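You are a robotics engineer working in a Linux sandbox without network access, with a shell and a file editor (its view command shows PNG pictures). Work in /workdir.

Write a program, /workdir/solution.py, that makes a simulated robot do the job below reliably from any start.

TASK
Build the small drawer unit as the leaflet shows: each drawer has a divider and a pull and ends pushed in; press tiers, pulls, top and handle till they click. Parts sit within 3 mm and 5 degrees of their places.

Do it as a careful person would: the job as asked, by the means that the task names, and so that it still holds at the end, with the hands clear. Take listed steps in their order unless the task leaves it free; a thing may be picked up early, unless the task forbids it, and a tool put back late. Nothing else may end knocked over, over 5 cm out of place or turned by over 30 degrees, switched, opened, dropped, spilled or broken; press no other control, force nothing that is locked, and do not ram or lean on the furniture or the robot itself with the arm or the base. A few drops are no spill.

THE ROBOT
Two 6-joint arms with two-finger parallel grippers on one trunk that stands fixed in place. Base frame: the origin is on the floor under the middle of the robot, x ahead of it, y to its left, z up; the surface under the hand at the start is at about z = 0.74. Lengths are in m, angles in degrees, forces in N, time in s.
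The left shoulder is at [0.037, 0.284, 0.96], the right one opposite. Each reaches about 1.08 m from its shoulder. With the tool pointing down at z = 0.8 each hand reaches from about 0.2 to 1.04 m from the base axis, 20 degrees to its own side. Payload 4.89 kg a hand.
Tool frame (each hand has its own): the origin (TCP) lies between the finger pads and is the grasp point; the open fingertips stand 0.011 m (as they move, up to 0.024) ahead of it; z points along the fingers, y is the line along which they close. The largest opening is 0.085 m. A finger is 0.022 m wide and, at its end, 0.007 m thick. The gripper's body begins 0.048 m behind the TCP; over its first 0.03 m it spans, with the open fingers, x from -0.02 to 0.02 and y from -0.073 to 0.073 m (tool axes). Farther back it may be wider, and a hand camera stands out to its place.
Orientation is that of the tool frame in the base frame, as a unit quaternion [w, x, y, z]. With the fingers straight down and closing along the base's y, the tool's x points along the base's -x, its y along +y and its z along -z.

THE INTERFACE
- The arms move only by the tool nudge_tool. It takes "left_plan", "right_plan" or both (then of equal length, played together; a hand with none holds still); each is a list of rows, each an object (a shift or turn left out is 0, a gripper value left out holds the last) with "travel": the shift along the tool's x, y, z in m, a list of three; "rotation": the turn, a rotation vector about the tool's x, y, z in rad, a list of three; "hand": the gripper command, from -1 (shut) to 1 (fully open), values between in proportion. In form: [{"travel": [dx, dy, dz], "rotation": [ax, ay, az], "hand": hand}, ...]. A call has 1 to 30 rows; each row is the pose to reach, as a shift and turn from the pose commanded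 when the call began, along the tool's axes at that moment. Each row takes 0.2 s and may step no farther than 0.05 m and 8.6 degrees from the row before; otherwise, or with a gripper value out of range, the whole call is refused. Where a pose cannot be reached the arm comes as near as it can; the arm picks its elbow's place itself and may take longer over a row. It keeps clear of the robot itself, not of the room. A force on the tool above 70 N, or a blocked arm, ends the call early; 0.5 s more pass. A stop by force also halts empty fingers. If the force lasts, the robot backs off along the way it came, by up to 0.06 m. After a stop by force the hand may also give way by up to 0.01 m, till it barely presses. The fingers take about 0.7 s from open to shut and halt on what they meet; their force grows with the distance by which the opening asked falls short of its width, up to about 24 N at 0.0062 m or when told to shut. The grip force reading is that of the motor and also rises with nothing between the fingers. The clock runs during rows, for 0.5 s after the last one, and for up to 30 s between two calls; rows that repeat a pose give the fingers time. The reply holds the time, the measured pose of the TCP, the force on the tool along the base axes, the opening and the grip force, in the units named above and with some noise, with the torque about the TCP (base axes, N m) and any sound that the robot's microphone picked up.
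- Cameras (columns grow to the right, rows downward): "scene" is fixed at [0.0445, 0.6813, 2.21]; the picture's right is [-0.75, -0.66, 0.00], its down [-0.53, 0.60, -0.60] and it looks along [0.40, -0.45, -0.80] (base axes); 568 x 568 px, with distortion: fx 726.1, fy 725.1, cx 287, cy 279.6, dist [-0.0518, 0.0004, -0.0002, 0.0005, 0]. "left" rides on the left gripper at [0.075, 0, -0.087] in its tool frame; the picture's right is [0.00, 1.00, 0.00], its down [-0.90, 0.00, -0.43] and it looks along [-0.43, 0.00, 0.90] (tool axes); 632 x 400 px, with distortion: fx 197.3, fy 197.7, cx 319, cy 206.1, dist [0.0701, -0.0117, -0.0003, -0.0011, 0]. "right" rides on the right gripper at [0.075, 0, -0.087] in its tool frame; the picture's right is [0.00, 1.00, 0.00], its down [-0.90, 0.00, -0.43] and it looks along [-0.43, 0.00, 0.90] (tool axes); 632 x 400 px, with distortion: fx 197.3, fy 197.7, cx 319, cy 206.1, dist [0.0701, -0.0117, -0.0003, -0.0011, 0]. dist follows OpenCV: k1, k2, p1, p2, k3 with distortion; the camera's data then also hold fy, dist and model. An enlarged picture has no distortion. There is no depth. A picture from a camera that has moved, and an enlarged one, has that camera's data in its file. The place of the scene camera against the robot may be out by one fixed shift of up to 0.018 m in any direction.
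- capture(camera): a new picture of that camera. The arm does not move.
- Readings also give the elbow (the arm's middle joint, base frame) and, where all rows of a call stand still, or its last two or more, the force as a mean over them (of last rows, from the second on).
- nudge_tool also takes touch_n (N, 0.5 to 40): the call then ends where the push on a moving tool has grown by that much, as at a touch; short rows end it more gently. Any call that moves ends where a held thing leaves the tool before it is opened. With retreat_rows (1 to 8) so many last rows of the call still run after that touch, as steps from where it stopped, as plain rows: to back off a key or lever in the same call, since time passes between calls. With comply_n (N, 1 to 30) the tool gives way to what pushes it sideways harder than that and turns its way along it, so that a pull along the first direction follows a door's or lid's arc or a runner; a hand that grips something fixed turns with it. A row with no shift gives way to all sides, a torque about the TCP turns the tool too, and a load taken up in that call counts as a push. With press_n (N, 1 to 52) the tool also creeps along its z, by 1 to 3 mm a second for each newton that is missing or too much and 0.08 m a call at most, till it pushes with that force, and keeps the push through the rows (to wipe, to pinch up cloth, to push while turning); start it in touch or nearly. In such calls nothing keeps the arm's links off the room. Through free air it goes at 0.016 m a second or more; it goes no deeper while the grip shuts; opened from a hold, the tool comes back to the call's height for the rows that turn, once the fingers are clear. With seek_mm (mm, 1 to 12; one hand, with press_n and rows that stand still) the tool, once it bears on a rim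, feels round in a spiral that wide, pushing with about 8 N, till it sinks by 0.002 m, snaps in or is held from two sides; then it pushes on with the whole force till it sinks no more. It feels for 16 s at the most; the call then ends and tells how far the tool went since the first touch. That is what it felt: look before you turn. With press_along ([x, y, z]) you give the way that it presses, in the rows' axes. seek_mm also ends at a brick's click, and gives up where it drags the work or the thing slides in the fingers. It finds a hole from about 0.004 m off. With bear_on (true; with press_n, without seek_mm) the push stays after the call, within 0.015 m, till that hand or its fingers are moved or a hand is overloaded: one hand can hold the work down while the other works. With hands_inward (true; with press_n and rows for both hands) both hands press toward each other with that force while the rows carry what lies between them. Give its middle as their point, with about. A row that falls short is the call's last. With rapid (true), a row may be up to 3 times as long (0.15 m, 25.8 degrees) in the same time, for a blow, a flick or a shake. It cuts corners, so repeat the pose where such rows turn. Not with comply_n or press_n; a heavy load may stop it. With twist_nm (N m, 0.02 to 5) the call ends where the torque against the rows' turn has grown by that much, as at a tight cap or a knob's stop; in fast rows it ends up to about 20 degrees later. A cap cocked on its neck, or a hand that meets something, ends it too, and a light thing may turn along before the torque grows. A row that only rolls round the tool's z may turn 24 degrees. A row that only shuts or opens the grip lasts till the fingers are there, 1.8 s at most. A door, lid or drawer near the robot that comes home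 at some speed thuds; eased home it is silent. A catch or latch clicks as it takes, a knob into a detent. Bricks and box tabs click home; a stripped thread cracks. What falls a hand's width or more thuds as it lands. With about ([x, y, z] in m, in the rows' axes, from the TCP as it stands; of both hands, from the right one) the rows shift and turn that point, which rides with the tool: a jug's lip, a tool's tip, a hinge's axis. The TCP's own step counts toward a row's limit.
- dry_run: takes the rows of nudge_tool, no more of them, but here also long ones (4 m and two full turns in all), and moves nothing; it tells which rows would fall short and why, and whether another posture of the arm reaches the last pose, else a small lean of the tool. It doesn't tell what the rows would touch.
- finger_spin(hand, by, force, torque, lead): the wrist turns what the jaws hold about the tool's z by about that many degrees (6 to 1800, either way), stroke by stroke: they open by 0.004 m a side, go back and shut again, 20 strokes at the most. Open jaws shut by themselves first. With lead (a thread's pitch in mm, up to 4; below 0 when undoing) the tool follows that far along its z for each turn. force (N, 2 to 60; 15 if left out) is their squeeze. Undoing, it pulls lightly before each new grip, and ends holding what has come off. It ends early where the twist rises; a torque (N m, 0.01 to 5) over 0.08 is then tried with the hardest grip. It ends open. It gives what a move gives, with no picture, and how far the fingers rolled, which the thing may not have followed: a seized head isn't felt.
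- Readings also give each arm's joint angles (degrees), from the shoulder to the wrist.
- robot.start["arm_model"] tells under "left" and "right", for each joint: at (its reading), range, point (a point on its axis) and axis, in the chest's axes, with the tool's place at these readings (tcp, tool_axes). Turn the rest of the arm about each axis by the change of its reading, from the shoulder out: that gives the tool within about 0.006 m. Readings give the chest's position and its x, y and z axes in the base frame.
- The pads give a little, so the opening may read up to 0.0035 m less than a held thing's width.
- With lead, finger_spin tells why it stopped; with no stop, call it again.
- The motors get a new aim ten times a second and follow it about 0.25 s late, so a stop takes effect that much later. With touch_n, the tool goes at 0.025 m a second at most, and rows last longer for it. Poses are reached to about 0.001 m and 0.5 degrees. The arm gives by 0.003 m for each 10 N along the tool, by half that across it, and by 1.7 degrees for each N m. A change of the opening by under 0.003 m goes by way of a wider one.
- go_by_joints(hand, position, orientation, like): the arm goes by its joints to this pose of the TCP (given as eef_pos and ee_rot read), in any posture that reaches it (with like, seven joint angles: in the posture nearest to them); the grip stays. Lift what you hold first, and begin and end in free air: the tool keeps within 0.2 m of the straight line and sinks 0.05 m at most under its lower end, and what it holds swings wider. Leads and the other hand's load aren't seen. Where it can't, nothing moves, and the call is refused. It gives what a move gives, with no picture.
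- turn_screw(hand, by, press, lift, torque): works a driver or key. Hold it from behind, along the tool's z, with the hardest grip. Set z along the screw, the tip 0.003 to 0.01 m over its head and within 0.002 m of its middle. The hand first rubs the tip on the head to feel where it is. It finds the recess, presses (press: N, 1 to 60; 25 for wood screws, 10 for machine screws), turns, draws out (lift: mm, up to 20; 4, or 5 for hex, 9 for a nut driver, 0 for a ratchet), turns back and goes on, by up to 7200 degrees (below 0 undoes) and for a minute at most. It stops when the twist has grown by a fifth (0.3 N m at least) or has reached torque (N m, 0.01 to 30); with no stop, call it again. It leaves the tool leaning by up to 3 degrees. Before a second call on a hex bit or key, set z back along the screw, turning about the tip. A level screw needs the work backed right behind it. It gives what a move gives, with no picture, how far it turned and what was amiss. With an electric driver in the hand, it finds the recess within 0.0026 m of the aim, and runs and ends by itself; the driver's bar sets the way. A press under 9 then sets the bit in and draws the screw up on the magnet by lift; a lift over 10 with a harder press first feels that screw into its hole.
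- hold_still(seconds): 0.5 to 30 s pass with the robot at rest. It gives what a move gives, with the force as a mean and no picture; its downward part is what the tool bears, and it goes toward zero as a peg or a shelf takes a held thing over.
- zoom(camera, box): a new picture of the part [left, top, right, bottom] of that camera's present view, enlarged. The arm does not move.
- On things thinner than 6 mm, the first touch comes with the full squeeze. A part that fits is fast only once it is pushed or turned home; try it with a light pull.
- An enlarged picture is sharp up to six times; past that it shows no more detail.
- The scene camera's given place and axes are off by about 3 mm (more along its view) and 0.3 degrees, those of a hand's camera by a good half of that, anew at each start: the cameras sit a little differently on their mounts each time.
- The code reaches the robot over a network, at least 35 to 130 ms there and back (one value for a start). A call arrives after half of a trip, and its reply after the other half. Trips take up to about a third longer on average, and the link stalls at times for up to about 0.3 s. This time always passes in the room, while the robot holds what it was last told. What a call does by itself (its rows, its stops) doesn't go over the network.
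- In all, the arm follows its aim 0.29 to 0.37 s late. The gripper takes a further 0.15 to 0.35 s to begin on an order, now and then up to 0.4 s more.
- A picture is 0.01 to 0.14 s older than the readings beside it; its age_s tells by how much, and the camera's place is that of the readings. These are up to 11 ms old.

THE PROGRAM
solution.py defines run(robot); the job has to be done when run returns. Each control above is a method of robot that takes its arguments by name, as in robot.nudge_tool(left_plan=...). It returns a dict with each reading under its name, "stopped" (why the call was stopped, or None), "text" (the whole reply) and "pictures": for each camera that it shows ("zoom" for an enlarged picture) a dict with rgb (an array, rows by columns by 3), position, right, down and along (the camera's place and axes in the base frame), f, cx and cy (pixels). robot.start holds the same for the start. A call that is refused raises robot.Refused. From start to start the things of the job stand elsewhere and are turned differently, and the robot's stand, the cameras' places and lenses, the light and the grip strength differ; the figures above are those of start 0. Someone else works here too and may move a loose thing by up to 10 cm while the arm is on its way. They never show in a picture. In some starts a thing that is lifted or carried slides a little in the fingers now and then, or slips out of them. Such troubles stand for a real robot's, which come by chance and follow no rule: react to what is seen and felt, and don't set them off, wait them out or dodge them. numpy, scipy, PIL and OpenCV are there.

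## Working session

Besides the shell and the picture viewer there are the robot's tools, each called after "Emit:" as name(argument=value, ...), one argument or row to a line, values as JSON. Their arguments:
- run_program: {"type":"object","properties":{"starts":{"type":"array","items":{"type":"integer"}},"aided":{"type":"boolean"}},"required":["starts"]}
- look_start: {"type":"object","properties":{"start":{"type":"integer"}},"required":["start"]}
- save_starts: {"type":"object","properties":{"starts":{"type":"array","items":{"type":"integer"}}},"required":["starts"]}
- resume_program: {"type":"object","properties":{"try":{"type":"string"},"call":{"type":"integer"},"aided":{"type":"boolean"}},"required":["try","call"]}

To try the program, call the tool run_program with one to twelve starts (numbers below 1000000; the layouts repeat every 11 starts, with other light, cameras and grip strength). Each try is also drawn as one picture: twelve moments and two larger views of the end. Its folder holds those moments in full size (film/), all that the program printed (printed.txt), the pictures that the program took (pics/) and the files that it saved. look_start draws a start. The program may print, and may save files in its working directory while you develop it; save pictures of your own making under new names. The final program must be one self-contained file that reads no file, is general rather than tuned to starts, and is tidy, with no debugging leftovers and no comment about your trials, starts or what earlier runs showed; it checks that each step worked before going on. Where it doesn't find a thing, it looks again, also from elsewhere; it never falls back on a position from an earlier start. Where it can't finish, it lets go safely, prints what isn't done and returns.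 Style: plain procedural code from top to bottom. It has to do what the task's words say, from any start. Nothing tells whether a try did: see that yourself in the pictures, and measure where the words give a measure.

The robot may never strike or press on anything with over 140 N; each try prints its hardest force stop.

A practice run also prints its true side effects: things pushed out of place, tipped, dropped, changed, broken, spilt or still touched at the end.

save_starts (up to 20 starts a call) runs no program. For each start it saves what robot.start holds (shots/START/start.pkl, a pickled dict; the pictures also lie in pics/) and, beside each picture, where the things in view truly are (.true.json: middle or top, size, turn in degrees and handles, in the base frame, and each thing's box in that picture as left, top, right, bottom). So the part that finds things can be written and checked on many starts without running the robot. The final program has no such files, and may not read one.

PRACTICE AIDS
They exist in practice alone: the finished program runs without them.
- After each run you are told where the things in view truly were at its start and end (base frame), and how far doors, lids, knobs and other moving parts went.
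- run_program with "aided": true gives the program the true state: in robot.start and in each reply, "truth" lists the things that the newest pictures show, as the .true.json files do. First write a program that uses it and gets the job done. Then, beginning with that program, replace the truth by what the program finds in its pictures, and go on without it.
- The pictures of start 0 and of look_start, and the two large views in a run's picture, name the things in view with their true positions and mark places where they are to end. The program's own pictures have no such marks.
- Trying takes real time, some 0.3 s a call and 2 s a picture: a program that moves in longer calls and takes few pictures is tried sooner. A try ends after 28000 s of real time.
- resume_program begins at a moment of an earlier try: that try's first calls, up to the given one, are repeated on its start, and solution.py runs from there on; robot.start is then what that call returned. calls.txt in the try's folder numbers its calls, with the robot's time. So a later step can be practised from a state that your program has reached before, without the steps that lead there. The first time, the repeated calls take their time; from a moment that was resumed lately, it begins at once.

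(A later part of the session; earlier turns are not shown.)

```bash
cd /workdir && ls -la . dev tmp runs | head -150 && wc -l dev/*.py
```

```text
.:
total 96
drwxr-xr-x  8 agent agent  4096 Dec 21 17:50 .
drwxr-xr-x 22 root  root   4096 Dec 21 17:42 ..
drwxr-xr-x  2 agent agent  4096 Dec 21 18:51 dev
drwxr-xr-x  2 agent agent  4096 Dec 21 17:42 pics
drwxr-xr-x 22 agent agent  4096 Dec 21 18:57 runs
drwxr-xr-x 13 agent agent  4096 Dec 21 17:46 shots
-rw-r--r--  1 agent agent 65159 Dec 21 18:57 solution.py
drwxr-xr-x  3 agent agent  4096 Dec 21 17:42 start0
drwxr-xr-x  2 agent agent  4096 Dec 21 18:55 tmp

dev:
total 116
drwxr-xr-x 2 agent agent  4096 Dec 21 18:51 .
drwxr-xr-x 8 agent agent  4096 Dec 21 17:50 ..
-rw-r--r-- 1 agent agent  2340 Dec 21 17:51 base0.py
-rw-r--r-- 1 agent agent   665 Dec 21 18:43 build.py
-rw-r--r-- 1 agent agent  7647 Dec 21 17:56 cad.py
-rw-r--r-- 1 agent agent  3367 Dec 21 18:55 dbg.py
-rw-r--r-- 1 agent agent  3825 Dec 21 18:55 e1.py
-rw-r--r-- 1 agent agent   976 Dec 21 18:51 e2.py
-rw-r--r-- 1 agent agent  1052 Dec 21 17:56 fit1.py
-rw-r--r-- 1 agent agent  1416 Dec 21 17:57 fit2.py
-rw-r--r-- 1 agent agent  3229 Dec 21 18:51 off.py
-rw-r--r-- 1 agent agent  1023 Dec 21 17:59 ortho.py
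-rw-r--r-- 1 agent agent 15757 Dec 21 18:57 p1_base.py
-rw-r--r-- 1 agent agent 20032 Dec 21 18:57 p2_see.py
-rw-r--r-- 1 agent agent 12999 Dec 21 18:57 p3_move.py
-rw-r--r-- 1 agent agent  2798 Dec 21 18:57 p4_find.py
-rw-r--r-- 1 agent agent  6339 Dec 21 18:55 p5_job.py

runs:
total 88
drwxr-xr-x 22 agent agent 4096 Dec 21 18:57 .
drwxr-xr-x  8 agent agent 4096 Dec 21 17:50 ..
drwxr-xr-x  4 agent agent 4096 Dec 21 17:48 002_start1
drwxr-xr-x  4 agent agent 4096 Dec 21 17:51 003_start1
drwxr-xr-x  4 agent agent 4096 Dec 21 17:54 004_start1
drwxr-xr-x  4 agent agent 4096 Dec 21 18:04 005_start1
drwxr-xr-x  4 agent agent 4096 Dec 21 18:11 006_start1
drwxr-xr-x  4 agent agent 4096 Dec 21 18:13 007_start0
drwxr-xr-x  4 agent agent 4096 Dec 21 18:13 007_start1
drwxr-xr-x  4 agent agent 4096 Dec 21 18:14 007_start10
drwxr-xr-x  4 agent agent 4096 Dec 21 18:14 007_start2
drwxr-xr-x  4 agent agent 4096 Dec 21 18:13 007_start3
drwxr-xr-x  4 agent agent 4096 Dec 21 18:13 007_start4
drwxr-xr-x  4 agent agent 4096 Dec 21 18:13 007_start5
drwxr-xr-x  4 agent agent 4096 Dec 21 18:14 007_start6
drwxr-xr-x  4 agent agent 4096 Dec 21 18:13 007_start7
drwxr-xr-x  4 agent agent 4096 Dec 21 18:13 007_start8
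drwxr-xr-x  4 agent agent 4096 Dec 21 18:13 007_start9
drwxr-xr-x  4 agent agent 4096 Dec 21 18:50 008_start5
drwxr-xr-x  4 agent agent 4096 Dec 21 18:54 009_start5
drwxr-xr-x  4 agent agent 4096 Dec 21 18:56 010_start5
drwxr-xr-x  4 agent agent 4096 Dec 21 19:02 011_start5

tmp:
total 127796
drwxr-xr-x 2 agent agent     4096 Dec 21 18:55 .
drwxr-xr-x 8 agent agent     4096 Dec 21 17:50 ..
-rw-r--r-- 1 agent agent  1098381 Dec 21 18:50 a.png
-rw-r--r-- 1 agent agent   218484 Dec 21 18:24 b.png
-rw-r--r-- 1 agent agent  1100810 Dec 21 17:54 c.png
-rw-r--r-- 1 agent agent     1952 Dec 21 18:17 col.py
-rw-r--r-- 1 agent agent      492 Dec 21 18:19 d2.py
-rw-r--r-- 1 agent agent      588 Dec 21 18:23 d3.py
-rw-r--r-- 1 agent agent      648 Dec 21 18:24 d4.py
-rw-r--r-- 1 agent agent      622 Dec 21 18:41 d5.py
-rw-r--r-- 1 agent agent      706 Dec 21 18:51 d6.py
-rw-r--r-- 1 agent agent      551 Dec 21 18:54 d7.py
-rw-r--r-- 1 agent agent     1237 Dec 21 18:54 d8.py
-rw-r--r-- 1 agent agent      861 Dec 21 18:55 d9.py
-rw-r--r-- 1 agent agent     1576 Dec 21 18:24 det.py
-rw-r--r-- 1 agent agent      706 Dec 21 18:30 det2.py
-rw-r--r-- 1 agent agent     2867 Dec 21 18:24 h0.png
-rw-r--r-- 1 agent agent     2962 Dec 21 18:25 h1.png
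-rw-r--r-- 1 agent agent     2951 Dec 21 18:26 h10.png
-rw-r--r-- 1 agent agent     2703 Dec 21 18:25 h2.png
-rw-r--r-- 1 agent agent     3134 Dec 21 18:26 h3.png
-rw-r--r-- 1 agent agent     2977 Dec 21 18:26 h4.png
-rw-r--r-- 1 agent agent     2913 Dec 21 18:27 h5.png
-rw-r--r-- 1 agent agent     2899 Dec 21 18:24 h6.png
-rw-r--r-- 1 agent agent     2917 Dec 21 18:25 h7.png
-rw-r--r-- 1 agent agent     2947 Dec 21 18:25 h8.png
-rw-r--r-- 1 agent agent     2915 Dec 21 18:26 h9.png
-rw-r--r-- 1 agent agent      222 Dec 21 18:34 lay.py
-rw-r--r-- 1 agent agent      309 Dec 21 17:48 mont.py
-rw-r--r-- 1 agent agent      779 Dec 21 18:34 o1
-rw-r--r-- 1 agent agent      652 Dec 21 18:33 o2
-rw-r--r-- 1 agent agent  2433250 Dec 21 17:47 sc0.png
-rw-r--r-- 1 agent agent  2113334 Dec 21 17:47 sc1.png
-rw-r--r-- 1 agent agent     1792 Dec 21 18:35 site.py
-rw-r--r-- 1 agent agent 11249237 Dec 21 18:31 w0.pkl
-rw-r--r-- 1 agent agent 11249240 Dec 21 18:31 w1.pkl
-rw-r--r-- 1 agent agent 11249246 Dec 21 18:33 w10.pkl
-rw-r--r-- 1 agent agent 11249241 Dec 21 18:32 w2.pkl
-rw-r--r-- 1 agent agent 11249256 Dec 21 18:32 w3.pkl
-rw-r--r-- 1 agent agent 11249234 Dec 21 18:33 w4.pkl
-rw-r--r-- 1 agent agent 11249241 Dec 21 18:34 w5.pkl
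-rw-r--r-- 1 agent agent 11249253 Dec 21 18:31 w6.pkl
-rw-r--r-- 1 agent agent 11249237 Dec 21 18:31 w7.pkl
-rw-r--r-- 1 agent agent 11249246 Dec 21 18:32 w8.pkl
-rw-r--r-- 1 agent agent 11249246 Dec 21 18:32 w9.pkl
   42 dev/base0.py
   11 dev/build.py
  123 dev/cad.py
   61 dev/dbg.py
   58 dev/e1.py
   17 dev/e2.py
   11 dev/fit1.py
   13 dev/fit2.py
   55 dev/off.py
   17 dev/ortho.py
  368 dev/p1_base.py
  376 dev/p2_see.py
  239 dev/p3_move.py
   66 dev/p4_find.py
  124 dev/p5_job.py
 1581 total
```

```bash
cd /workdir && cat dev/p1_base.py
```

```text
"""Builds the small drawer unit of the leaflet.

The parts are found by matching their edges in the hand cameras' pictures. The
grey tier is set where both arms reach it, and the other parts follow in the
leaflet's order. Poses are 4 x 4 matrices in the base frame; a part's own frame
lies at the middle of its underside, with its front toward -y.
"""
import functools

import cv2
import numpy as np
from scipy import ndimage
from scipy.optimize import least_squares
from scipy.spatial.transform import Rotation

MM = 0.001
HANDS = ("left", "right")
SIDE = {"left": 1.0, "right": -1.0}
OTHER = {"left": "right", "right": "left"}
UP = np.array([0.0, 0.0, 1.0])
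DOWN = np.diag([-1.0, 1.0, -1.0])
FULL_OPENING = 0.085
AREA = (0.54, 1.24, -0.66, 0.54)
LEAST_SPARE = 0.004
MAP_STEP = 0.005
SYMMETRIC = ("divider", "tray", "handle")
CAMERA_AT = np.array([0.075, 0.0, -0.087])
CAMERA_AXES = np.array([[0, 1, 0], [-0.9026, 0, -0.4305], [-0.4305, 0, 0.9026]]).T

world = {}


# ---------------------------------------------------------------- geometry

def turn(axis, degrees):
    return Rotation.from_rotvec(np.radians(degrees) * np.asarray(axis, float)).as_matrix()


def pose(position=(0, 0, 0), axes=np.eye(3)):
    result = np.eye(4)
    result[:3, :3] = axes
    result[:3, 3] = position
    return result


def upright(x, y, z, yaw):
    return pose((x, y, z), turn(UP, yaw))


def shifted(frame, shift):
    return pose(shift) @ frame


def inverse(frame):
    return pose(-frame[:3, :3].T @ frame[:3, 3], frame[:3, :3].T)


def carry(frame, points):
    return np.asarray(points) @ frame[:3, :3].T + frame[:3, 3]


def screw(step):
    """The pose that a shift and a rotation vector, six numbers in all, lead to."""
    return pose(step[:3], Rotation.from_rotvec(step[3:]).as_matrix())


def unscrew(frame):
    return np.r_[frame[:3, 3], Rotation.from_matrix(frame[:3, :3]).as_rotvec()]


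def yaw_of(frame):
    return np.degrees(np.arctan2(frame[1, 0] - frame[0, 1], frame[0, 0] + frame[1, 1]))


def lean_of(frame):
    return np.degrees(np.arccos(np.clip(frame[2, 2], -1, 1)))


def wrapped(degrees):
    return (degrees + 180) % 360 - 180


def apart(first, second):
    """The distance and the angle in degrees between two poses."""
    step = unscrew(inverse(first) @ second)
    return np.linalg.norm(step[:3]), np.degrees(np.linalg.norm(step[3:]))


def between(first, second, share):
    return first @ screw(share * unscrew(inverse(first) @ second))


def box_distance(points, boxes):
    """The distance of each point from the nearest box, below zero inside one."""
    out = np.maximum(boxes[None, :, 0::2] - points[:, None], points[:, None] - boxes[None, :, 1::2])
    return (np.linalg.norm(np.maximum(out, 0), axis=2) + np.minimum(out.max(2), 0)).min(1)


def box_edges(box):
    edges = []
    for axis in range(3):
        for a in (0, 1):
            for b in (0, 1):
                end = np.zeros((2, 3))
                end[:, axis] = box[2 * axis:2 * axis + 2]
                end[:, (axis + 1) % 3] = box[2 * ((axis + 1) % 3) + a]
                end[:, (axis + 2) % 3] = box[2 * ((axis + 2) % 3) + b]
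                edges.append(end)
    return edges


def box_skin(boxes, step):
    """Points all over the faces of the boxes."""
    points = []
    for box in boxes:
        ticks = [np.linspace(low, high, int((high - low) / step) + 2) for low, high in box.reshape(3, 2)]
        grid = np.stack(np.meshgrid(*ticks, indexing="ij"), -1).reshape(-1, 3)
        points.append(grid[((grid == box[0::2]) | (grid == box[1::2])).any(1)])
    return np.vstack(points)


# ------------------------------------------------------ shapes of the parts

def mirrored(boxes, axis):
    twins = np.array(boxes, float)
    twins[:, [2 * axis, 2 * axis + 1]] = -twins[:, [2 * axis + 1, 2 * axis]]
    return [tuple(box) for box in boxes] + [tuple(box) for box in twins]


def arc(x, y, z, radius, start=0, end=360):
    angles = np.radians(np.arange(start, end + 1, 22.5))
    points = np.c_[x + radius * np.cos(angles), y + radius * np.sin(angles), z + 0 * angles]
    return list(zip(points[:-1], points[1:]))


def make_shape(boxes, cores=(), lines=(), rods=(), step=2.0, keep=None):
    """Edge samples of a part, from measures in mm.

    boxes show their creases, cores only hide things, lines are further edges,
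    and rods (x, y, low, high, radius) are upright cylinders with an outline.
    """
    solid = np.array(list(boxes) + list(cores), float)
    edges = [(edge, 0, True) for box in boxes for edge in box_edges(box)]
    edges += [(np.array(line, float), 0, False) for line in lines]
    edges += [(np.array([(x, y, low), (x, y, high)], float), side * radius, False)
              for x, y, low, high, radius in rods for side in (-1, 1)]
    samples = []
    for (start, end), radius, crease in edges:
        length = np.linalg.norm(end - start)
        count = max(1, round(length / step))
        points = start + (end - start) * ((np.arange(count) + 0.5) / count)[:, None]
        along = (end - start) / length
        if crease:
            u, v = np.roll(along, 1), np.roll(along, 2)
            filled = sum(box_distance(points + 0.02 * (a * u + b * v), solid) < 0 for a in (-1, 1) for b in (-1, 1))
            points = points[filled % 2 == 1]
        samples += [np.r_[point, along, radius] for point in points if keep is None or keep(point)]
    samples = np.unique(np.round(samples, 4), axis=0)
    low, high = solid[:, 0::2].min(0) * MM, solid[:, 1::2].max(0) * MM
    return {"points": samples[:, :3] * MM, "along": samples[:, 3:6], "radius": samples[:, 6] * MM,
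            "boxes": solid * MM, "skin": box_skin(solid * MM, 0.011), "low": low, "high": high,
            "middle": (low + high) / 2, "corners": box_skin(np.c_[low, high].reshape(1, 6), 1.0)}


def make_shapes():
    pegs = [(x, y) for x in (-52, 52) for y in (-59, 59)]
    tier = make_shape(
        [(-46, 46, -65, 62, 0, 3), (-46, 46, 62, 65, 0, 44)]
        + mirrored([(46, 49, -53, 53, 0, 44)] + mirrored([(46, 58, 53, 65, 0, 44)], 1), 0),
        cores=[(x - 2, x + 2, y - 2, y + 2, 44, 50) for x, y in pegs],
        rods=[(x, y, 44, 48, 2.9) for x, y in pegs])
    drawer = make_shape(
        [(-45, 45, -63, 63, 0, 2.4), (-42.6, 42.6, 60.6, 63, 2.4, 36), (-42.6, 42.6, -63, -60.6, 2.4, 26)]
        + mirrored([(42.6, 45, -63, 63, 2.4, 36), (12.3, 42.6, -63, -60.6, 26, 36),
                    (38.6, 42.6, 7.9, 10.3, 2.4, 35), (38.6, 42.6, 13.9, 16.3, 2.4, 35)], 0),
        keep=lambda point: abs(point[2] - 2.4) > 0.1)
    pull = make_shape(
        [(-15.9, 15.9, 9.5, 12, 0, 18), (-11.9, 11.9, 6.1, 9.5, 8, 18), (-15.9, 15.9, 3.6, 6.1, 0, 18)],
        cores=[(-6.3, 6.3, -7, 3.6, 0, 17.7), (-4.4, 4.4, -10.6, -7, 0, 17.7)],
        lines=[line for z in (0, 17.8) for line in
               [((-6.9, 3.6, z), (-6.5, -6.5, z)), ((6.9, 3.6, z), (6.5, -6.5, z)), ((-1, -12, z), (1, -12, z))]
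               + arc(-1, -6.5, z, 5.5, 180, 270) + arc(1, -6.5, z, 5.5, 270, 360)],
        rods=[(x, -6.5, 0.5, 17, 5.5) for x in (-1, 1)], step=0.8)
    divider = make_shape([(-41.8, 41.8, -1.45, 1.45, 0, 30)], step=1.2)
    tray = make_shape(
        [(-46, 46, -62, 62, 0, 3)] + mirrored([(-46, 46, 62, 65, 0, 16)], 1)
        + mirrored([(46, 49, -53, 53, 0, 16)] + mirrored([(46, 58, 53, 65, 0, 16)], 1), 0),
        cores=mirrored([(24, 36, -2.4, 2.4, 3, 13), (27.6, 32.4, -6, 6, 3, 13), (25.5, 34.5, -4.5, 4.5, 3, 13)], 0),
        lines=[line for x in (-30, 30) for radius in (6.55, 2.85) for line in arc(x, 0, 13.2, radius)],
        rods=[(x, 0, 4, 13, 6.5) for x in (-30, 30)])
    handle = make_shape(
        [(-35.7, 35.7, -5.3, 5.3, 33, 40.4)],
        cores=mirrored([(26.3, 33.7, -3.7, 3.7, 9, 33), (28.3, 31.7, -1.7, 1.7, 0, 9)], 0),
        rods=[rod for x in (-30, 30) for rod in ((x, 0, 9.5, 32, 5.5), (x, 0, 2, 9, 2.5))], step=1.2)
    rack = make_shape([(-40, 40, -20, 130, 0, 16)])
    stocked = make_shape([(-40, 40, -20, 130, 0, 16)] + [(-41.8, 41.8, y - 1.45, y + 1.45, 16, 36) for y in (0, 35, 70)])
    return {"tier": tier, "drawer": drawer, "pull": pull, "divider": divider, "tray": tray,
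            "handle": handle, "rack": rack, "stocked rack": stocked}


SHAPES = make_shapes()


def widened(shape, border):
    return shape["corners"] + border * np.sign(shape["corners"] - shape["middle"])


def tip_ahead(opening):
    """How far the fingertips stand ahead of the TCP."""
    return 0.0243 + 0.057 * (np.cos(np.arcsin(opening / 0.114 - 0.096)) - 1)


def gripper_boxes(opening):
    half, tip = opening / 2 / MM, tip_ahead(opening) / MM
    fingers = [(-8, 8, half, half + 7, tip - 5, tip), (-11, 11, half, half + 7, tip - 38, tip - 5),
               (-8, 8, half + 7, half + 14, tip - 40, tip - 7), (-14, 14, half, half + 32, tip - 56, tip - 39),
               (-20, 20, half / 2, 48 + half * 0.6, -66, tip - 56)]
    body = [(-20, 20, -64 - half / 4, 64 + half / 4, -100, -66), (-22, 22, -32, 32, -66, -48), (-40, 40, -42, 42, -150, -70),
            (-66, -40, -22, 22, -135, -85), (60, 104, -22, 22, -128, -84)]
    return np.array(mirrored(fingers, 1) + body, float) * MM


# ---------------------------------------------------------------- the arms

def measure_arm(model, chest):
    """Link lengths of an arm, from the robot's own description."""
    point, axis = np.array(model["point"]), np.array(model["axis"])
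    normal = axis[1]
    wrist = point[5] + axis[5] * ((point[6] - point[5]) @ axis[5])

    def length(vector):
        return np.linalg.norm(vector - normal * (vector @ normal))

    return {"base": np.r_[point[0, :2], point[1, 2]] + chest, "aside": (wrist - point[0]) @ normal,
            "upper": length(point[3] - point[1]), "fore": length(point[4] - point[3]),
            "link": length(wrist - point[4]), "hand": np.linalg.norm(wrist - model["tcp"])}


def posture(hand, tool):
    """The reach left over at one or many tool poses, the wrist's roll in degrees, and the arm's joints."""
    arm = world["arms"][hand]
    wrist = tool[..., :3, 3] - arm["hand"] * tool[..., :3, 2]
    x, y = wrist[..., 0] - arm["base"][0], wrist[..., 1] - arm["base"][1]
    azimuth = np.arctan2(y, x) - np.arcsin(arm["aside"] / np.maximum(np.hypot(x, y), 0.2))
    normal = np.stack([-np.sin(azimuth), np.cos(azimuth), 0 * azimuth], -1)
    link = np.cross(tool[..., :3, 2], normal)
    link /= np.linalg.norm(link, axis=-1, keepdims=True)
    knuckle = wrist - arm["link"] * link
    span = knuckle - arm["aside"] * normal - arm["base"]
    stretch = np.linalg.norm(span, axis=-1, keepdims=True)
    roll = np.degrees(np.arctan2((link * tool[..., :3, 1]).sum(-1), -(link * tool[..., :3, 0]).sum(-1)))
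    forward = np.minimum(arm["upper"], (stretch ** 2 + arm["upper"] ** 2 - arm["fore"] ** 2) / (2 * stretch))
    elbow = arm["base"] + (span * forward + np.cross(span, normal) * np.sqrt(arm["upper"] ** 2 - forward ** 2)) / stretch
    joints = [elbow, arm["base"] + span, knuckle, wrist, wrist + 0.1 * tool[..., :3, 2]]
    return arm["upper"] + arm["fore"] - stretch[..., 0], roll, joints


def tool_at(hand):
    w, x, y, z = world["reply"][hand + "_ee_rot"]
    return pose(world["reply"][hand + "_eef_pos"], Rotation.from_quat([x, y, z, w]).as_matrix())


def opening_of(hand):
    return float(np.clip(world["reply"][hand + "_opening"], 0, FULL_OPENING))


def force_on(hand):
    reply = world["reply"]
    return np.array(reply.get(hand + "_mean force", reply[hand + "_force"]))


def note(reply):
    world["reply"] = reply
    for hand, part in world["held"].items():
        if part is not None:
            part["pose"] = tool_at(hand) @ part["grip"]
    if "click" in reply["text"].lower():
        world["clicks"] += 1


def play(paths, opening=None, **options):
    """Takes each hand through its list of poses, one a row. Returns why it stopped early, or None.

    Rows count from the commanded pose, which is not reported: it is kept as the
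    hand's aim and drawn toward the readings by as much as it is in doubt.
    """
    count = max(len(path) for path in paths.values())
    count += count > 1 and not options
    paths = {hand: list(path) + [path[-1]] * (count - len(path)) for hand, path in paths.items()}
    done = 0
    while done < count:
        size = 1
        while size < min(30, count - done) and all(
                apart(world["aim"][hand], path[done + size])[1] < 170 for hand, path in paths.items()):
            size += 1
        plans = {}
        for hand, path in paths.items():
            steps = [unscrew(inverse(world["aim"][hand]) @ tool) for tool in path[done:done + size]]
            plans[hand + "_plan"] = [{"travel": step[:3].tolist(), "rotation": step[3:].tolist()} for step in steps]
            if opening is not None:
                plans[hand + "_plan"][0]["hand"] = float(2 * opening / FULL_OPENING - 1)
        note(world["robot"].nudge_tool(**plans, **options))
        stopped = world["reply"]["stopped"]
        astray = [hand for hand, path in paths.items()
                  if not follow_aim(hand, [world["aim"][hand]] + path[done:done + size], stopped, options)]
        if stopped or astray:
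            return stopped or "the arm fell short"
        done += size
    return None


def follow_aim(hand, path, stopped, options):
    """Updates a hand's aim after a call. Returns whether the aim is still known."""
    tool = tool_at(hand)
    aim = path[-1]
    if stopped and "lies on the row's line" in stopped:
        dense = [between(a, b, share) for a, b in zip(path, path[1:]) for share in np.linspace(0, 1, 9)]
        aim = min(dense, key=lambda point: np.linalg.norm(point[:3, 3] - tool[:3, 3]))
        stopped = None
    distance, angle = apart(aim, tool)
    loaded = np.linalg.norm(force_on(hand)) > 2.5
    if stopped or distance > (0.03 if loaded else 0.007) or angle > 3:
        world["aim"][hand], world["doubt"][hand] = tool, (2 * MM) ** 2
        return False
    last_step = max(apart(a, b)[0] for a, b in zip(path[-3:], path[-3:][1:]))
    if apart(path[0], path[-1])[0] > MM and not loaded and not options:
        scatter = (0.6 * MM + 0.05 * last_step) ** 2
        trust = world["doubt"][hand] / (world["doubt"][hand] + scatter)
        aim = between(aim, tool, trust)
        world["doubt"][hand] = (1 - trust) * world["doubt"][hand] + (0.03 * MM) ** 2
    world["aim"][hand] = aim
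    return True


def straight(start, goal, step=0.04, degrees=7.5):
    distance, angle = apart(start, goal)
    count = int(max(np.ceil(distance / step), np.ceil(angle / degrees), 1))
    return [between(start, goal, (k + 1) / count) for k in range(count)]


def go(hand, goal, step=0.04, **options):
    return play({hand: straight(world["aim"][hand], goal, step)}, **options)


def set_fingers(hand, opening):
    return play({hand: [world["aim"][hand]]}, opening=opening)


def tool_axes(yaw, tilt=0.0):
    """Fingers down, turned by yaw and then tipped away from the camera's side by tilt."""
    return turn(UP, yaw) @ turn((0, -1, 0), tilt) @ DOWN


def viewing_pose(point, yaw, tilt, distance):
    axes = tool_axes(yaw, tilt)
    return pose(point - axes @ (CAMERA_AT + distance * CAMERA_AXES[:, 2]), axes)


def begin(robot):
    world.clear()
    start = robot.start
    world.update(robot=robot, reply=start, clicks=0, table=0.74, parts=[], held=dict.fromkeys(HANDS),
                 tint={}, rng=np.random.default_rng(0))
    world["arms"] = {hand: measure_arm(start["arm_model"][hand], np.array(start["chest position"])) for hand in HANDS}
    world["aim"] = {hand: tool_at(hand) for hand in HANDS}
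    world["doubt"] = dict.fromkeys(HANDS, (0.4 * MM) ** 2)
    world["mount"] = {hand: np.zeros(6) for hand in HANDS}
    world["lens"] = {hand: start["pictures"][hand] for hand in HANDS}
```

```bash
cd /workdir && cat dev/p2_see.py
```

```text
# ---------------------------------------------------------------- pictures

# Logarithms of red over green and of blue over green, less those of the table.
TINTS = {"table": (0.0, 0.0), "plain": (0.13, -0.1), "purple": (0.3, 0.5), "yellow": (0.34, -1.15),
         "teal": (-0.7, -0.14), "wood": (0.45, -0.6), "leaf": (-0.25, -0.9)}


def snap(hand, box):
    """An enlarged picture, with the state of the robot when it was taken."""
    reply = world["robot"].zoom(camera=hand, box=[int(round(side)) for side in box])
    return dict(reply["pictures"]["zoom"], hand=hand, given=tool_at(hand) @ pose(CAMERA_AT, CAMERA_AXES),
                grippers=[(tool_at(each), opening_of(each)) for each in HANDS])


def camera_of(picture):
    return picture["given"] @ screw(world["mount"][picture["hand"]])


def pixels(picture, points):
    seen = carry(inverse(camera_of(picture)), points)
    return seen[..., :2] / np.maximum(seen[..., 2:], MM) * picture["f"] + (picture["cx"], picture["cy"])


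def in_frame(picture, spots):
    return ((spots > 2) & (spots < np.array(picture["rgb"].shape[1::-1]) - 3)).all(-1)


def sample(image, spots):
    spots = np.clip(spots, -9, 9999).astype(np.float32)
    return cv2.remap(image, spots[..., 0], spots[..., 1], cv2.INTER_LINEAR, borderMode=cv2.BORDER_REPLICATE)


def shades(picture):
    if "shades" not in picture:
        picture["shades"] = np.log(cv2.GaussianBlur(picture["rgb"].astype(np.float32), (0, 0), 0.7) + 12)
    return picture["shades"]


def tints(picture):
    """Two colour ratios and the brightness of each pixel."""
    red, green, blue = cv2.split(np.log(cv2.GaussianBlur(picture["rgb"].astype(np.float32), (0, 0), 1.3) + 4))
    return np.dstack([red - green, blue - green, (red + green + blue) / 3])


def learn_table_tint(pictures):
    ground = table_grid(0.01, 0)[8:45, 15:95]
    for hand in HANDS:
        values = np.vstack([sample(tints(picture), pixels(picture, ground))[in_frame(picture, pixels(picture, ground))]
                            for picture in pictures if picture["hand"] == hand])
        counts, reds, blues = np.histogram2d(values[:, 0], values[:, 1], np.arange(-0.5, 0.5, 0.01))
        red, blue = np.unravel_index(ndimage.gaussian_filter(counts, 2).argmax(), counts.shape)
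        world["tint"][hand] = np.median(values[np.hypot(values[:, 0] - reds[red], values[:, 1] - blues[blue]) < 0.04], 0)


def colour_mask(picture, colour):
    if "masks" not in picture:
        values = tints(picture) - world["tint"][picture["hand"]].astype(np.float32)
        nearest = np.argmin([np.hypot(values[..., 0] - a, values[..., 1] - b) for a, b in TINTS.values()], axis=0)
        masks = {name: nearest == index for index, name in enumerate(TINTS)}
        black = masks["table"] & (values[..., 2] < -1.15)
        masks["table"] &= ~black
        light = values[..., 2] - cv2.blur(values[..., 2] * masks["table"], (99, 99)) / (
            cv2.blur(masks["table"].astype(np.float32), (99, 99)) + 0.02)
        masks["grey"] = black | masks["plain"] & (light < 0.15)
        masks["white"] = masks["plain"] & (light > -0.4)
        masks["yellow"] |= masks["wood"]
        masks["wood"] |= masks["grey"]
        picture["masks"] = masks
    return picture["masks"][colour].astype(np.float32)


def table_grid(step, height):
    x, y = np.meshgrid(np.arange(AREA[0], AREA[1], step), np.arange(AREA[2], AREA[3], step), indexing="ij")
    return np.dstack([x, y, np.full_like(x, world["table"] + height)])


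# ------------------------------------------------------------ fitting edges

def behind(points, eye, frame, boxes, grow):
    """Which points the boxes hide from the eye."""
    local = carry(inverse(frame), points).astype(np.float32)
    ray = carry(inverse(frame), eye).astype(np.float32) - local
    ray = 1 / np.where(np.abs(ray) < 1e-9, 1e-9, ray)
    first, last = np.zeros((len(boxes), len(points)), np.float32), np.ones((len(boxes), len(points)), np.float32)
    for axis in range(3):
        low = (boxes[:, 2 * axis, None] - grow - local[:, axis]) * ray[:, axis]
        high = (boxes[:, 2 * axis + 1, None] + grow - local[:, axis]) * ray[:, axis]
        first, last = np.maximum(first, np.minimum(low, high)), np.minimum(last, np.maximum(low, high))
    return (first < last).any(0)


def in_view(points, picture, parts, move):
    """Which points of the parts, moved so, a picture should show."""
    eye = camera_of(picture)[:3, 3]
    clear = in_frame(picture, pixels(picture, points))
    covers = [(move @ part["pose"], part["shape"]["boxes"], -0.06 * MM) for part in parts]
    covers += [(other["pose"], other["shape"]["boxes"], -0.06 * MM) for other in world["parts"]
               if other["pose"] is not None and all(other["name"] != part["name"] for part in parts)]
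    covers += [(tool, gripper_boxes(opening)[:-1], 0.7 * MM) for tool, opening in picture["grippers"]]
    for frame, boxes, grow in covers:
        if not clear.any():
            break
        ray = eye - points[clear]
        share = np.clip(((frame[:3, 3] - points[clear]) * ray).sum(1) / (ray * ray).sum(1), 0, 1)
        if np.linalg.norm(points[clear] + share[:, None] * ray - frame[:3, 3], axis=1).min() < 0.16:
            clear[clear] = ~behind(points[clear], eye, frame, boxes, grow)
    return clear


def edge_samples(parts, move, picture, stride):
    """Edge points that a picture should show, their pixels, and the direction across the edge there."""
    eye = camera_of(picture)[:3, 3]
    points = np.vstack([carry(move @ part["pose"], part["shape"]["points"][::stride]) for part in parts])
    along = np.vstack([part["shape"]["along"][::stride] @ (move @ part["pose"])[:3, :3].T for part in parts])
    aside = np.cross(along, points - eye)
    width = np.linalg.norm(aside, axis=1) + 1e-9
    points += aside * (np.concatenate([part["shape"]["radius"][::stride] for part in parts]) / width)[:, None]
    keep = (width > 0.3 * np.linalg.norm(points - eye, axis=1)) & in_view(points, picture, parts, move)
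    points, spots = points[keep], pixels(picture, points[keep])
    tangent = pixels(picture, points + MM * along[keep]) - spots
    return points, spots, tangent[:, ::-1] * (1, -1) / (np.linalg.norm(tangent, axis=1, keepdims=True) + 1e-9)


def edge_peaks(picture, spots, across, reach):
    """The strength, 0 to 1, and the exact place of the edges met on a line through each spot."""
    steps = np.arange(-reach - 2, reach + 3)
    line = spots[:, None] + steps[None, :, None] * across[:, None]
    values = sum(sample(shades(picture), line + side * (across[:, None, ::-1] * (1, -1))) for side in (-1.5, 0, 1.5))
    slope = np.linalg.norm(values[:, 2:] - values[:, :-2], axis=2) / 3
    before, here, after = slope[:, :-2], slope[:, 1:-1], slope[:, 2:]
    strength = ((here > before) & (here >= after)) * here ** 3 / (here ** 3 + 0.075 ** 3)
    return strength, steps[2:-2] + np.clip(0.5 * (before - after) / (before - 2 * here + after - 1e-9), -0.5, 0.5)


def search_weights(slopes, strength, weights, spread):
    """Draws samples, ever closer together, for the move that lays most edge points on edges."""
    reach = strength.shape[1] // 2
    mean, root = np.zeros(len(weights)), spread * np.eye(len(weights))
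    for _ in range(6):
        blur = max(0.8, 0.22 * np.sqrt(((slopes @ root) ** 2).sum(1).mean()))
        smooth = np.minimum(ndimage.gaussian_filter1d(strength, blur, axis=1) * 2.5 * blur, 1)
        smooth[:, [0, -1]] = smooth.mean(1, keepdims=True)
        tries = mean + world["rng"].standard_normal((300, len(weights))) @ root.T
        columns = np.clip(tries @ slopes.T + reach + 0.5, 0, 2 * reach).astype(int)
        score = smooth[np.arange(len(slopes)), columns].mean(1) - 0.003 * ((weights + tries) ** 2).sum(1)
        best = tries[np.argsort(-score)[:24]]
        mean = best[:12].mean(0)
        root = np.linalg.cholesky(np.atleast_2d(np.cov(best.T)) + 0.08 * root @ root.T)
    return weights + mean


def settle_weights(slopes, strength, places, weights):
    """Least squares on the nearest edges. Returns the weights, and each point's edge and agreement."""
    step, rows = np.zeros(len(weights)), np.arange(len(slopes))
    for width in (1.5, 1.2, 1.0, 0.8, 0.8):
        pull = strength * np.exp(-0.5 * ((places - (slopes @ step)[:, None]) / width) ** 2)
        nearest = pull.argmax(1)
        trust = 0.4 * pull[rows, nearest, None] * slopes
        step = np.linalg.solve(trust.T @ slopes + np.eye(len(weights)), trust.T @ places[rows, nearest] - weights)
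    return weights + step, places[rows, nearest], pull[rows, nearest]


def colour_share(parts, move, pictures):
    found = []
    for picture in pictures:
        for part in parts:
            points = carry(move @ part["pose"], part["shape"]["skin"])
            points = points[in_view(points, picture, parts, move)]
            if len(points):
                mask = cv2.dilate(colour_mask(picture, part["colour"]), np.ones((3, 3), np.uint8))
                found += list(sample(mask, pixels(picture, points)[None])[0])
    return float(np.mean(found)) if found else 0.0


def fit(parts, pictures, frame, spread, rough=False):
    """Moves the parts as one, by about spread (mm and degrees along frame's axes), onto their edges.

    Returns the move, the share of edge points that were met, the share of the
    right colour, and the pairs of points and pixels for each picture.
    """
    modes = np.diag(np.r_[np.array(spread[:3]) * MM, np.radians(spread[3:])])[:, np.flatnonzero(spread)]
    weights = np.zeros(modes.shape[1])
    failure = {"move": np.eye(4), "edges": 0.0, "colour": 0.0, "quality": 0.0, "pairs": []}

    def move_by(values):
        return frame @ screw(modes @ values) @ inverse(frame)

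    for search, stride in ((1.0, 5), (0, 3)) if rough else ((1.0, 3), (0.2, 2), (0, 1), (0, 1)):
        move = move_by(weights)
        nudges = [move_by(weights + 0.01 * unit) @ inverse(move) for unit in np.eye(len(weights))]
        seen = [(picture,) + edge_samples(parts, move, picture, stride) for picture in pictures]
        seen = [each for each in seen if len(each[1]) > 3]
        if sum(len(each[1]) for each in seen) * stride < 40:
            return failure
        slopes = np.vstack([np.array([100 * ((pixels(picture, carry(nudge, points)) - spots) * across).sum(1)
                                      for nudge in nudges]).T for picture, points, spots, across in seen])
        reach = int(min(90, 4 + 2.6 * search * np.sqrt((slopes ** 2).sum(1).mean())))
        peaks = [edge_peaks(picture, spots, across, reach) for picture, _, spots, across in seen]
        strength, places = (np.vstack(each) for each in zip(*peaks))
        if search:
            weights = search_weights(slopes, strength, weights, search)
        else:
            weights, found, agreement = settle_weights(slopes, strength, places, weights)
    ends = np.cumsum([len(each[1]) for each in seen])[:-1]
    pairs = [(picture, carry(inverse(move), points)[met], (spots + offsets[:, None] * across)[met], across[met])
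             for (picture, points, spots, across), offsets, met
             in zip(seen, np.split(found, ends), np.split(agreement > 0.35, ends))]
    move = move_by(weights)
    edges, colour = float(agreement.mean()), colour_share(parts, move, pictures)
    return {"move": move, "edges": edges, "colour": colour, "quality": edges * colour ** 2, "pairs": pairs}


def centre_of(part):
    return carry(part["pose"], part["shape"]["middle"])


def fit_standing(parts, pictures, shift, swing, rough=False):
    """A fit of parts that can only have slid and turned on what they stand on."""
    return fit(parts, pictures, pose(centre_of(parts[-1])), (shift, shift, 0, 0, 0, swing), rough)


def apply_move(parts, move):
    for part in parts:
        part["pose"] = move @ part["pose"]


# ------------------------------------------------------------ finding parts

def colour_map(pictures, colour, height, step):
    """How surely each place on a level above the table shows a colour."""
    ground = table_grid(step, height)
    total, count = 0, 0
    for picture in pictures:
        spots = pixels(picture, ground)
        inside = in_frame(picture, spots)
        total, count = total + inside * sample(colour_mask(picture, colour), spots), count + inside
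    return (total / np.maximum(count, 1)).astype(np.float32) ** 2


def map_value(field, points, *levels):
    """What a map of the table, one cell each MAP_STEP, holds under the points."""
    cells = np.round((points[..., :2] - (AREA[0], AREA[2])) / MAP_STEP).astype(int)
    return field[(np.clip(cells[..., 0], 0, field.shape[0] - 1), np.clip(cells[..., 1], 0, field.shape[1] - 1), *levels)]


def table_margin(points):
    return map_value(world["margin"], points)


def outline_table(pictures):
    """Maps how far each place lies inside the table's edges."""
    bare = (colour_map(pictures, "table", 0, MAP_STEP) > 0.2).astype(np.uint8)
    top = np.zeros_like(bare)
    cv2.fillConvexPoly(top, cv2.convexHull(cv2.findNonZero(cv2.morphologyEx(bare, cv2.MORPH_OPEN, np.ones((5, 5))))), 1)
    world["margin"] = MAP_STEP * (ndimage.distance_transform_edt(top) - ndimage.distance_transform_edt(1 - top))


def map_obstacles(pictures):
    """Maps the room left around all that is neither table nor part, level by level."""
    masks = []
    for picture in pictures:
        mask = colour_mask(picture, "table")
        for part in world["parts"]:
            if part["pose"] is not None:
                corners = carry(part["pose"], widened(part["shape"], 0.004))
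                cv2.fillConvexPoly(mask, cv2.convexHull(np.round(pixels(picture, corners)).astype(np.int32)), 1.0)
        masks.append(cv2.erode(cv2.morphologyEx(cv2.medianBlur(mask, 5), cv2.MORPH_OPEN, np.ones((9, 9))), np.ones((3, 3))))
    filled, levels = world["margin"] > 0.012, []
    for height in np.arange(0, 0.3, MAP_STEP):
        ground = table_grid(MAP_STEP, height)
        for picture, mask in zip(pictures, masks):
            spots = pixels(picture, ground)
            filled = filled & ~(in_frame(picture, spots) & (sample(mask, spots) > 0.5))
        filled = ndimage.binary_opening(filled, np.ones((2, 2)))
        levels.append(filled)
    world["room"] = MAP_STEP * ndimage.distance_transform_edt(~np.dstack(levels)).astype(np.float32)


def resting_pose(shape, axes, level):
    """The pose in which a part with these axes stands on a level, its middle over the origin."""
    middle = axes @ shape["middle"]
    return pose((-middle[0], -middle[1], level - (shape["corners"] @ axes[2]).min()), axes)


def proposals(part, pictures, axes, level, near, count):
    """Poses at which the part's widest section covers its colour best."""
    step = 0.002 if part["kind"] in ("pull", "divider", "handle") else 0.004
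    rest = resting_pose(part["shape"], axes, level)
    ticks = np.arange(-0.1, 0.1001, step) if step > 0.003 else np.arange(-0.056, 0.0561, step)
    plane = np.stack(np.meshgrid(ticks, ticks, [0.0], indexing="ij"), -1).reshape(-1, 3)
    heights = carry(rest, part["shape"]["boxes"].reshape(-1, 3, 2).mean(2))[:, 2]
    sections = [box_distance(carry(inverse(rest), plane + z * UP), part["shape"]["boxes"]) < step / 2 for z in heights]
    widest = int(np.argmax(np.sum(sections, axis=1)))
    section = sections[widest].reshape(len(ticks), -1).astype(np.float32)
    ring = cv2.dilate(section, np.ones((7, 7), np.uint8)) - cv2.dilate(section, np.ones((3, 3), np.uint8))
    kernel = section / section.sum() - 0.5 * ring / ring.sum()
    colours = colour_map(pictures, part["colour"], heights[widest] - world["table"], step)
    ground = table_grid(step, 0)
    allowed = np.linalg.norm(ground[..., :2] - near[0][:2], axis=2) < near[1]
    colours *= table_margin(ground) > -0.01
    allowed &= table_margin(ground) > 0
    for other in world["parts"]:
        if other["pose"] is not None and other["name"] != part["name"] and other["kind"] != "rack":
            corners = (carry(other["pose"], other["shape"]["corners"])[:, 1::-1] - ground[0, 0, 1::-1]) / step
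            cv2.fillConvexPoly(colours, cv2.convexHull(np.round(corners).astype(np.int32)), 0.0)
    yaws = np.arange(0, 180 if part["kind"] in SYMMETRIC else 360, 10)
    pivot = (len(ticks) // 2,) * 2
    scores = np.array([allowed * cv2.filter2D(colours, -1, cv2.warpAffine(
        kernel, cv2.getRotationMatrix2D(pivot, float(yaw), 1), kernel.shape), borderType=cv2.BORDER_CONSTANT) for yaw in yaws])
    found = []
    while len(found) < count and scores.max() > 0.3:
        k, i, j = np.unravel_index(scores.argmax(), scores.shape)
        found.append(upright(*ground[i, j, :2], 0, yaws[k]) @ rest)
        scores[np.arange(k - 3, k + 4) % len(yaws), max(0, i - 8):i + 9, max(0, j - 8):j + 9] = 0
    return found


def best_pose(part, pictures, poses):
    """Of the given poses, each fitted, the one that suits the pictures best, and its quality."""
    def fitted(place, shift, swing, rough):
        result = fit_standing([dict(part, pose=place)], pictures, shift, swing, rough)
        return result["move"] @ place, result["quality"]

    if not poses:
        return None, 0.0
    swing = 15 if part["kind"] == "pull" else 6
    ranked = sorted((fitted(place, 5, swing, True) for place in poses), key=lambda each: -each[1])
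    best = ranked[0][0]
    rivals = [place for place, _ in ranked[:3]]
    if part["kind"] in ("tier", "drawer", "rack"):
        centre = carry(best, part["shape"]["middle"])
        rivals.append(pose(centre, turn(UP, 180)) @ pose(-centre) @ best)
    return max((fitted(place, 2, 3, False) for place in rivals), key=lambda each: each[1])


def look(hand, parts, border=0.012):
    """An enlarged picture of the parts, where they are thought to be."""
    lens, tool = world["lens"][hand], tool_at(hand)
    corners = np.vstack([carry(part["pose"], widened(part["shape"], border)) for part in parts])
    seen = carry(inverse(tool @ pose(CAMERA_AT, CAMERA_AXES)), corners)
    spots = seen[:, :2] / np.maximum(seen[:, 2:], 0.02) * lens["f"] + (lens["cx"], lens["cy"])
    whole = np.array(lens["rgb"].shape[1::-1])
    low, high = np.clip(spots.min(0), 0, whole), np.clip(spots.max(0), 0, whole)
    size = whole * np.clip(((high - low) / whole).max(), 0.2, 1)
    corner = np.clip((low + high - size) / 2, 0, whole - size)
    return snap(hand, np.r_[corner, corner + size])


def calibrate(pictures):
    """Finds how the cameras really sit on the hands, and the table's height, from parts seen from many sides."""
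    parts = [part for part in world["parts"] if part["kind"] in ("tier", "drawer", "tray") and part["pose"] is not None]
    units = np.r_[[2 * MM] * 3, [np.radians(0.2)] * 3]

    def moves(values):
        world["mount"] = {hand: units * values[6 * k:6 * k + 6] for k, hand in enumerate(HANDS)}
        return [pose(centre_of(part) + MM * np.r_[x, y, values[12]], turn(UP, yaw)) @ pose(-centre_of(part))
                for part, (x, y, yaw) in zip(parts, values[13:].reshape(-1, 3))]

    def misfit(values, pairs):
        tried = moves(values)
        return np.concatenate([values[:12], 0.1 * values[12:]] + [
            ((pixels(picture, carry(tried[index], points[::3])) - spots[::3]) * across[::3]).sum(1)
            for index, (picture, points, spots, across) in pairs])

    for shift in (3.0, 1.0):
        pairs = []
        for index, part in enumerate(parts):
            for picture in pictures:
                result = fit_standing([part], [picture], shift, shift / 3)
                if result["edges"] > 0.4 and len(result["pairs"][0][1]) > 150:
                    pairs.append((index, result["pairs"][0]))
        guess = np.r_[world["mount"]["left"] / units, world["mount"]["right"] / units, np.zeros(1 + 3 * len(parts))]
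        values = least_squares(misfit, guess, loss="soft_l1", f_scale=0.4, max_nfev=12, args=(pairs,)).x
        for part, move in zip(parts, moves(values)):
            part["pose"] = move @ part["pose"]
        world["table"] += values[12] * MM
```

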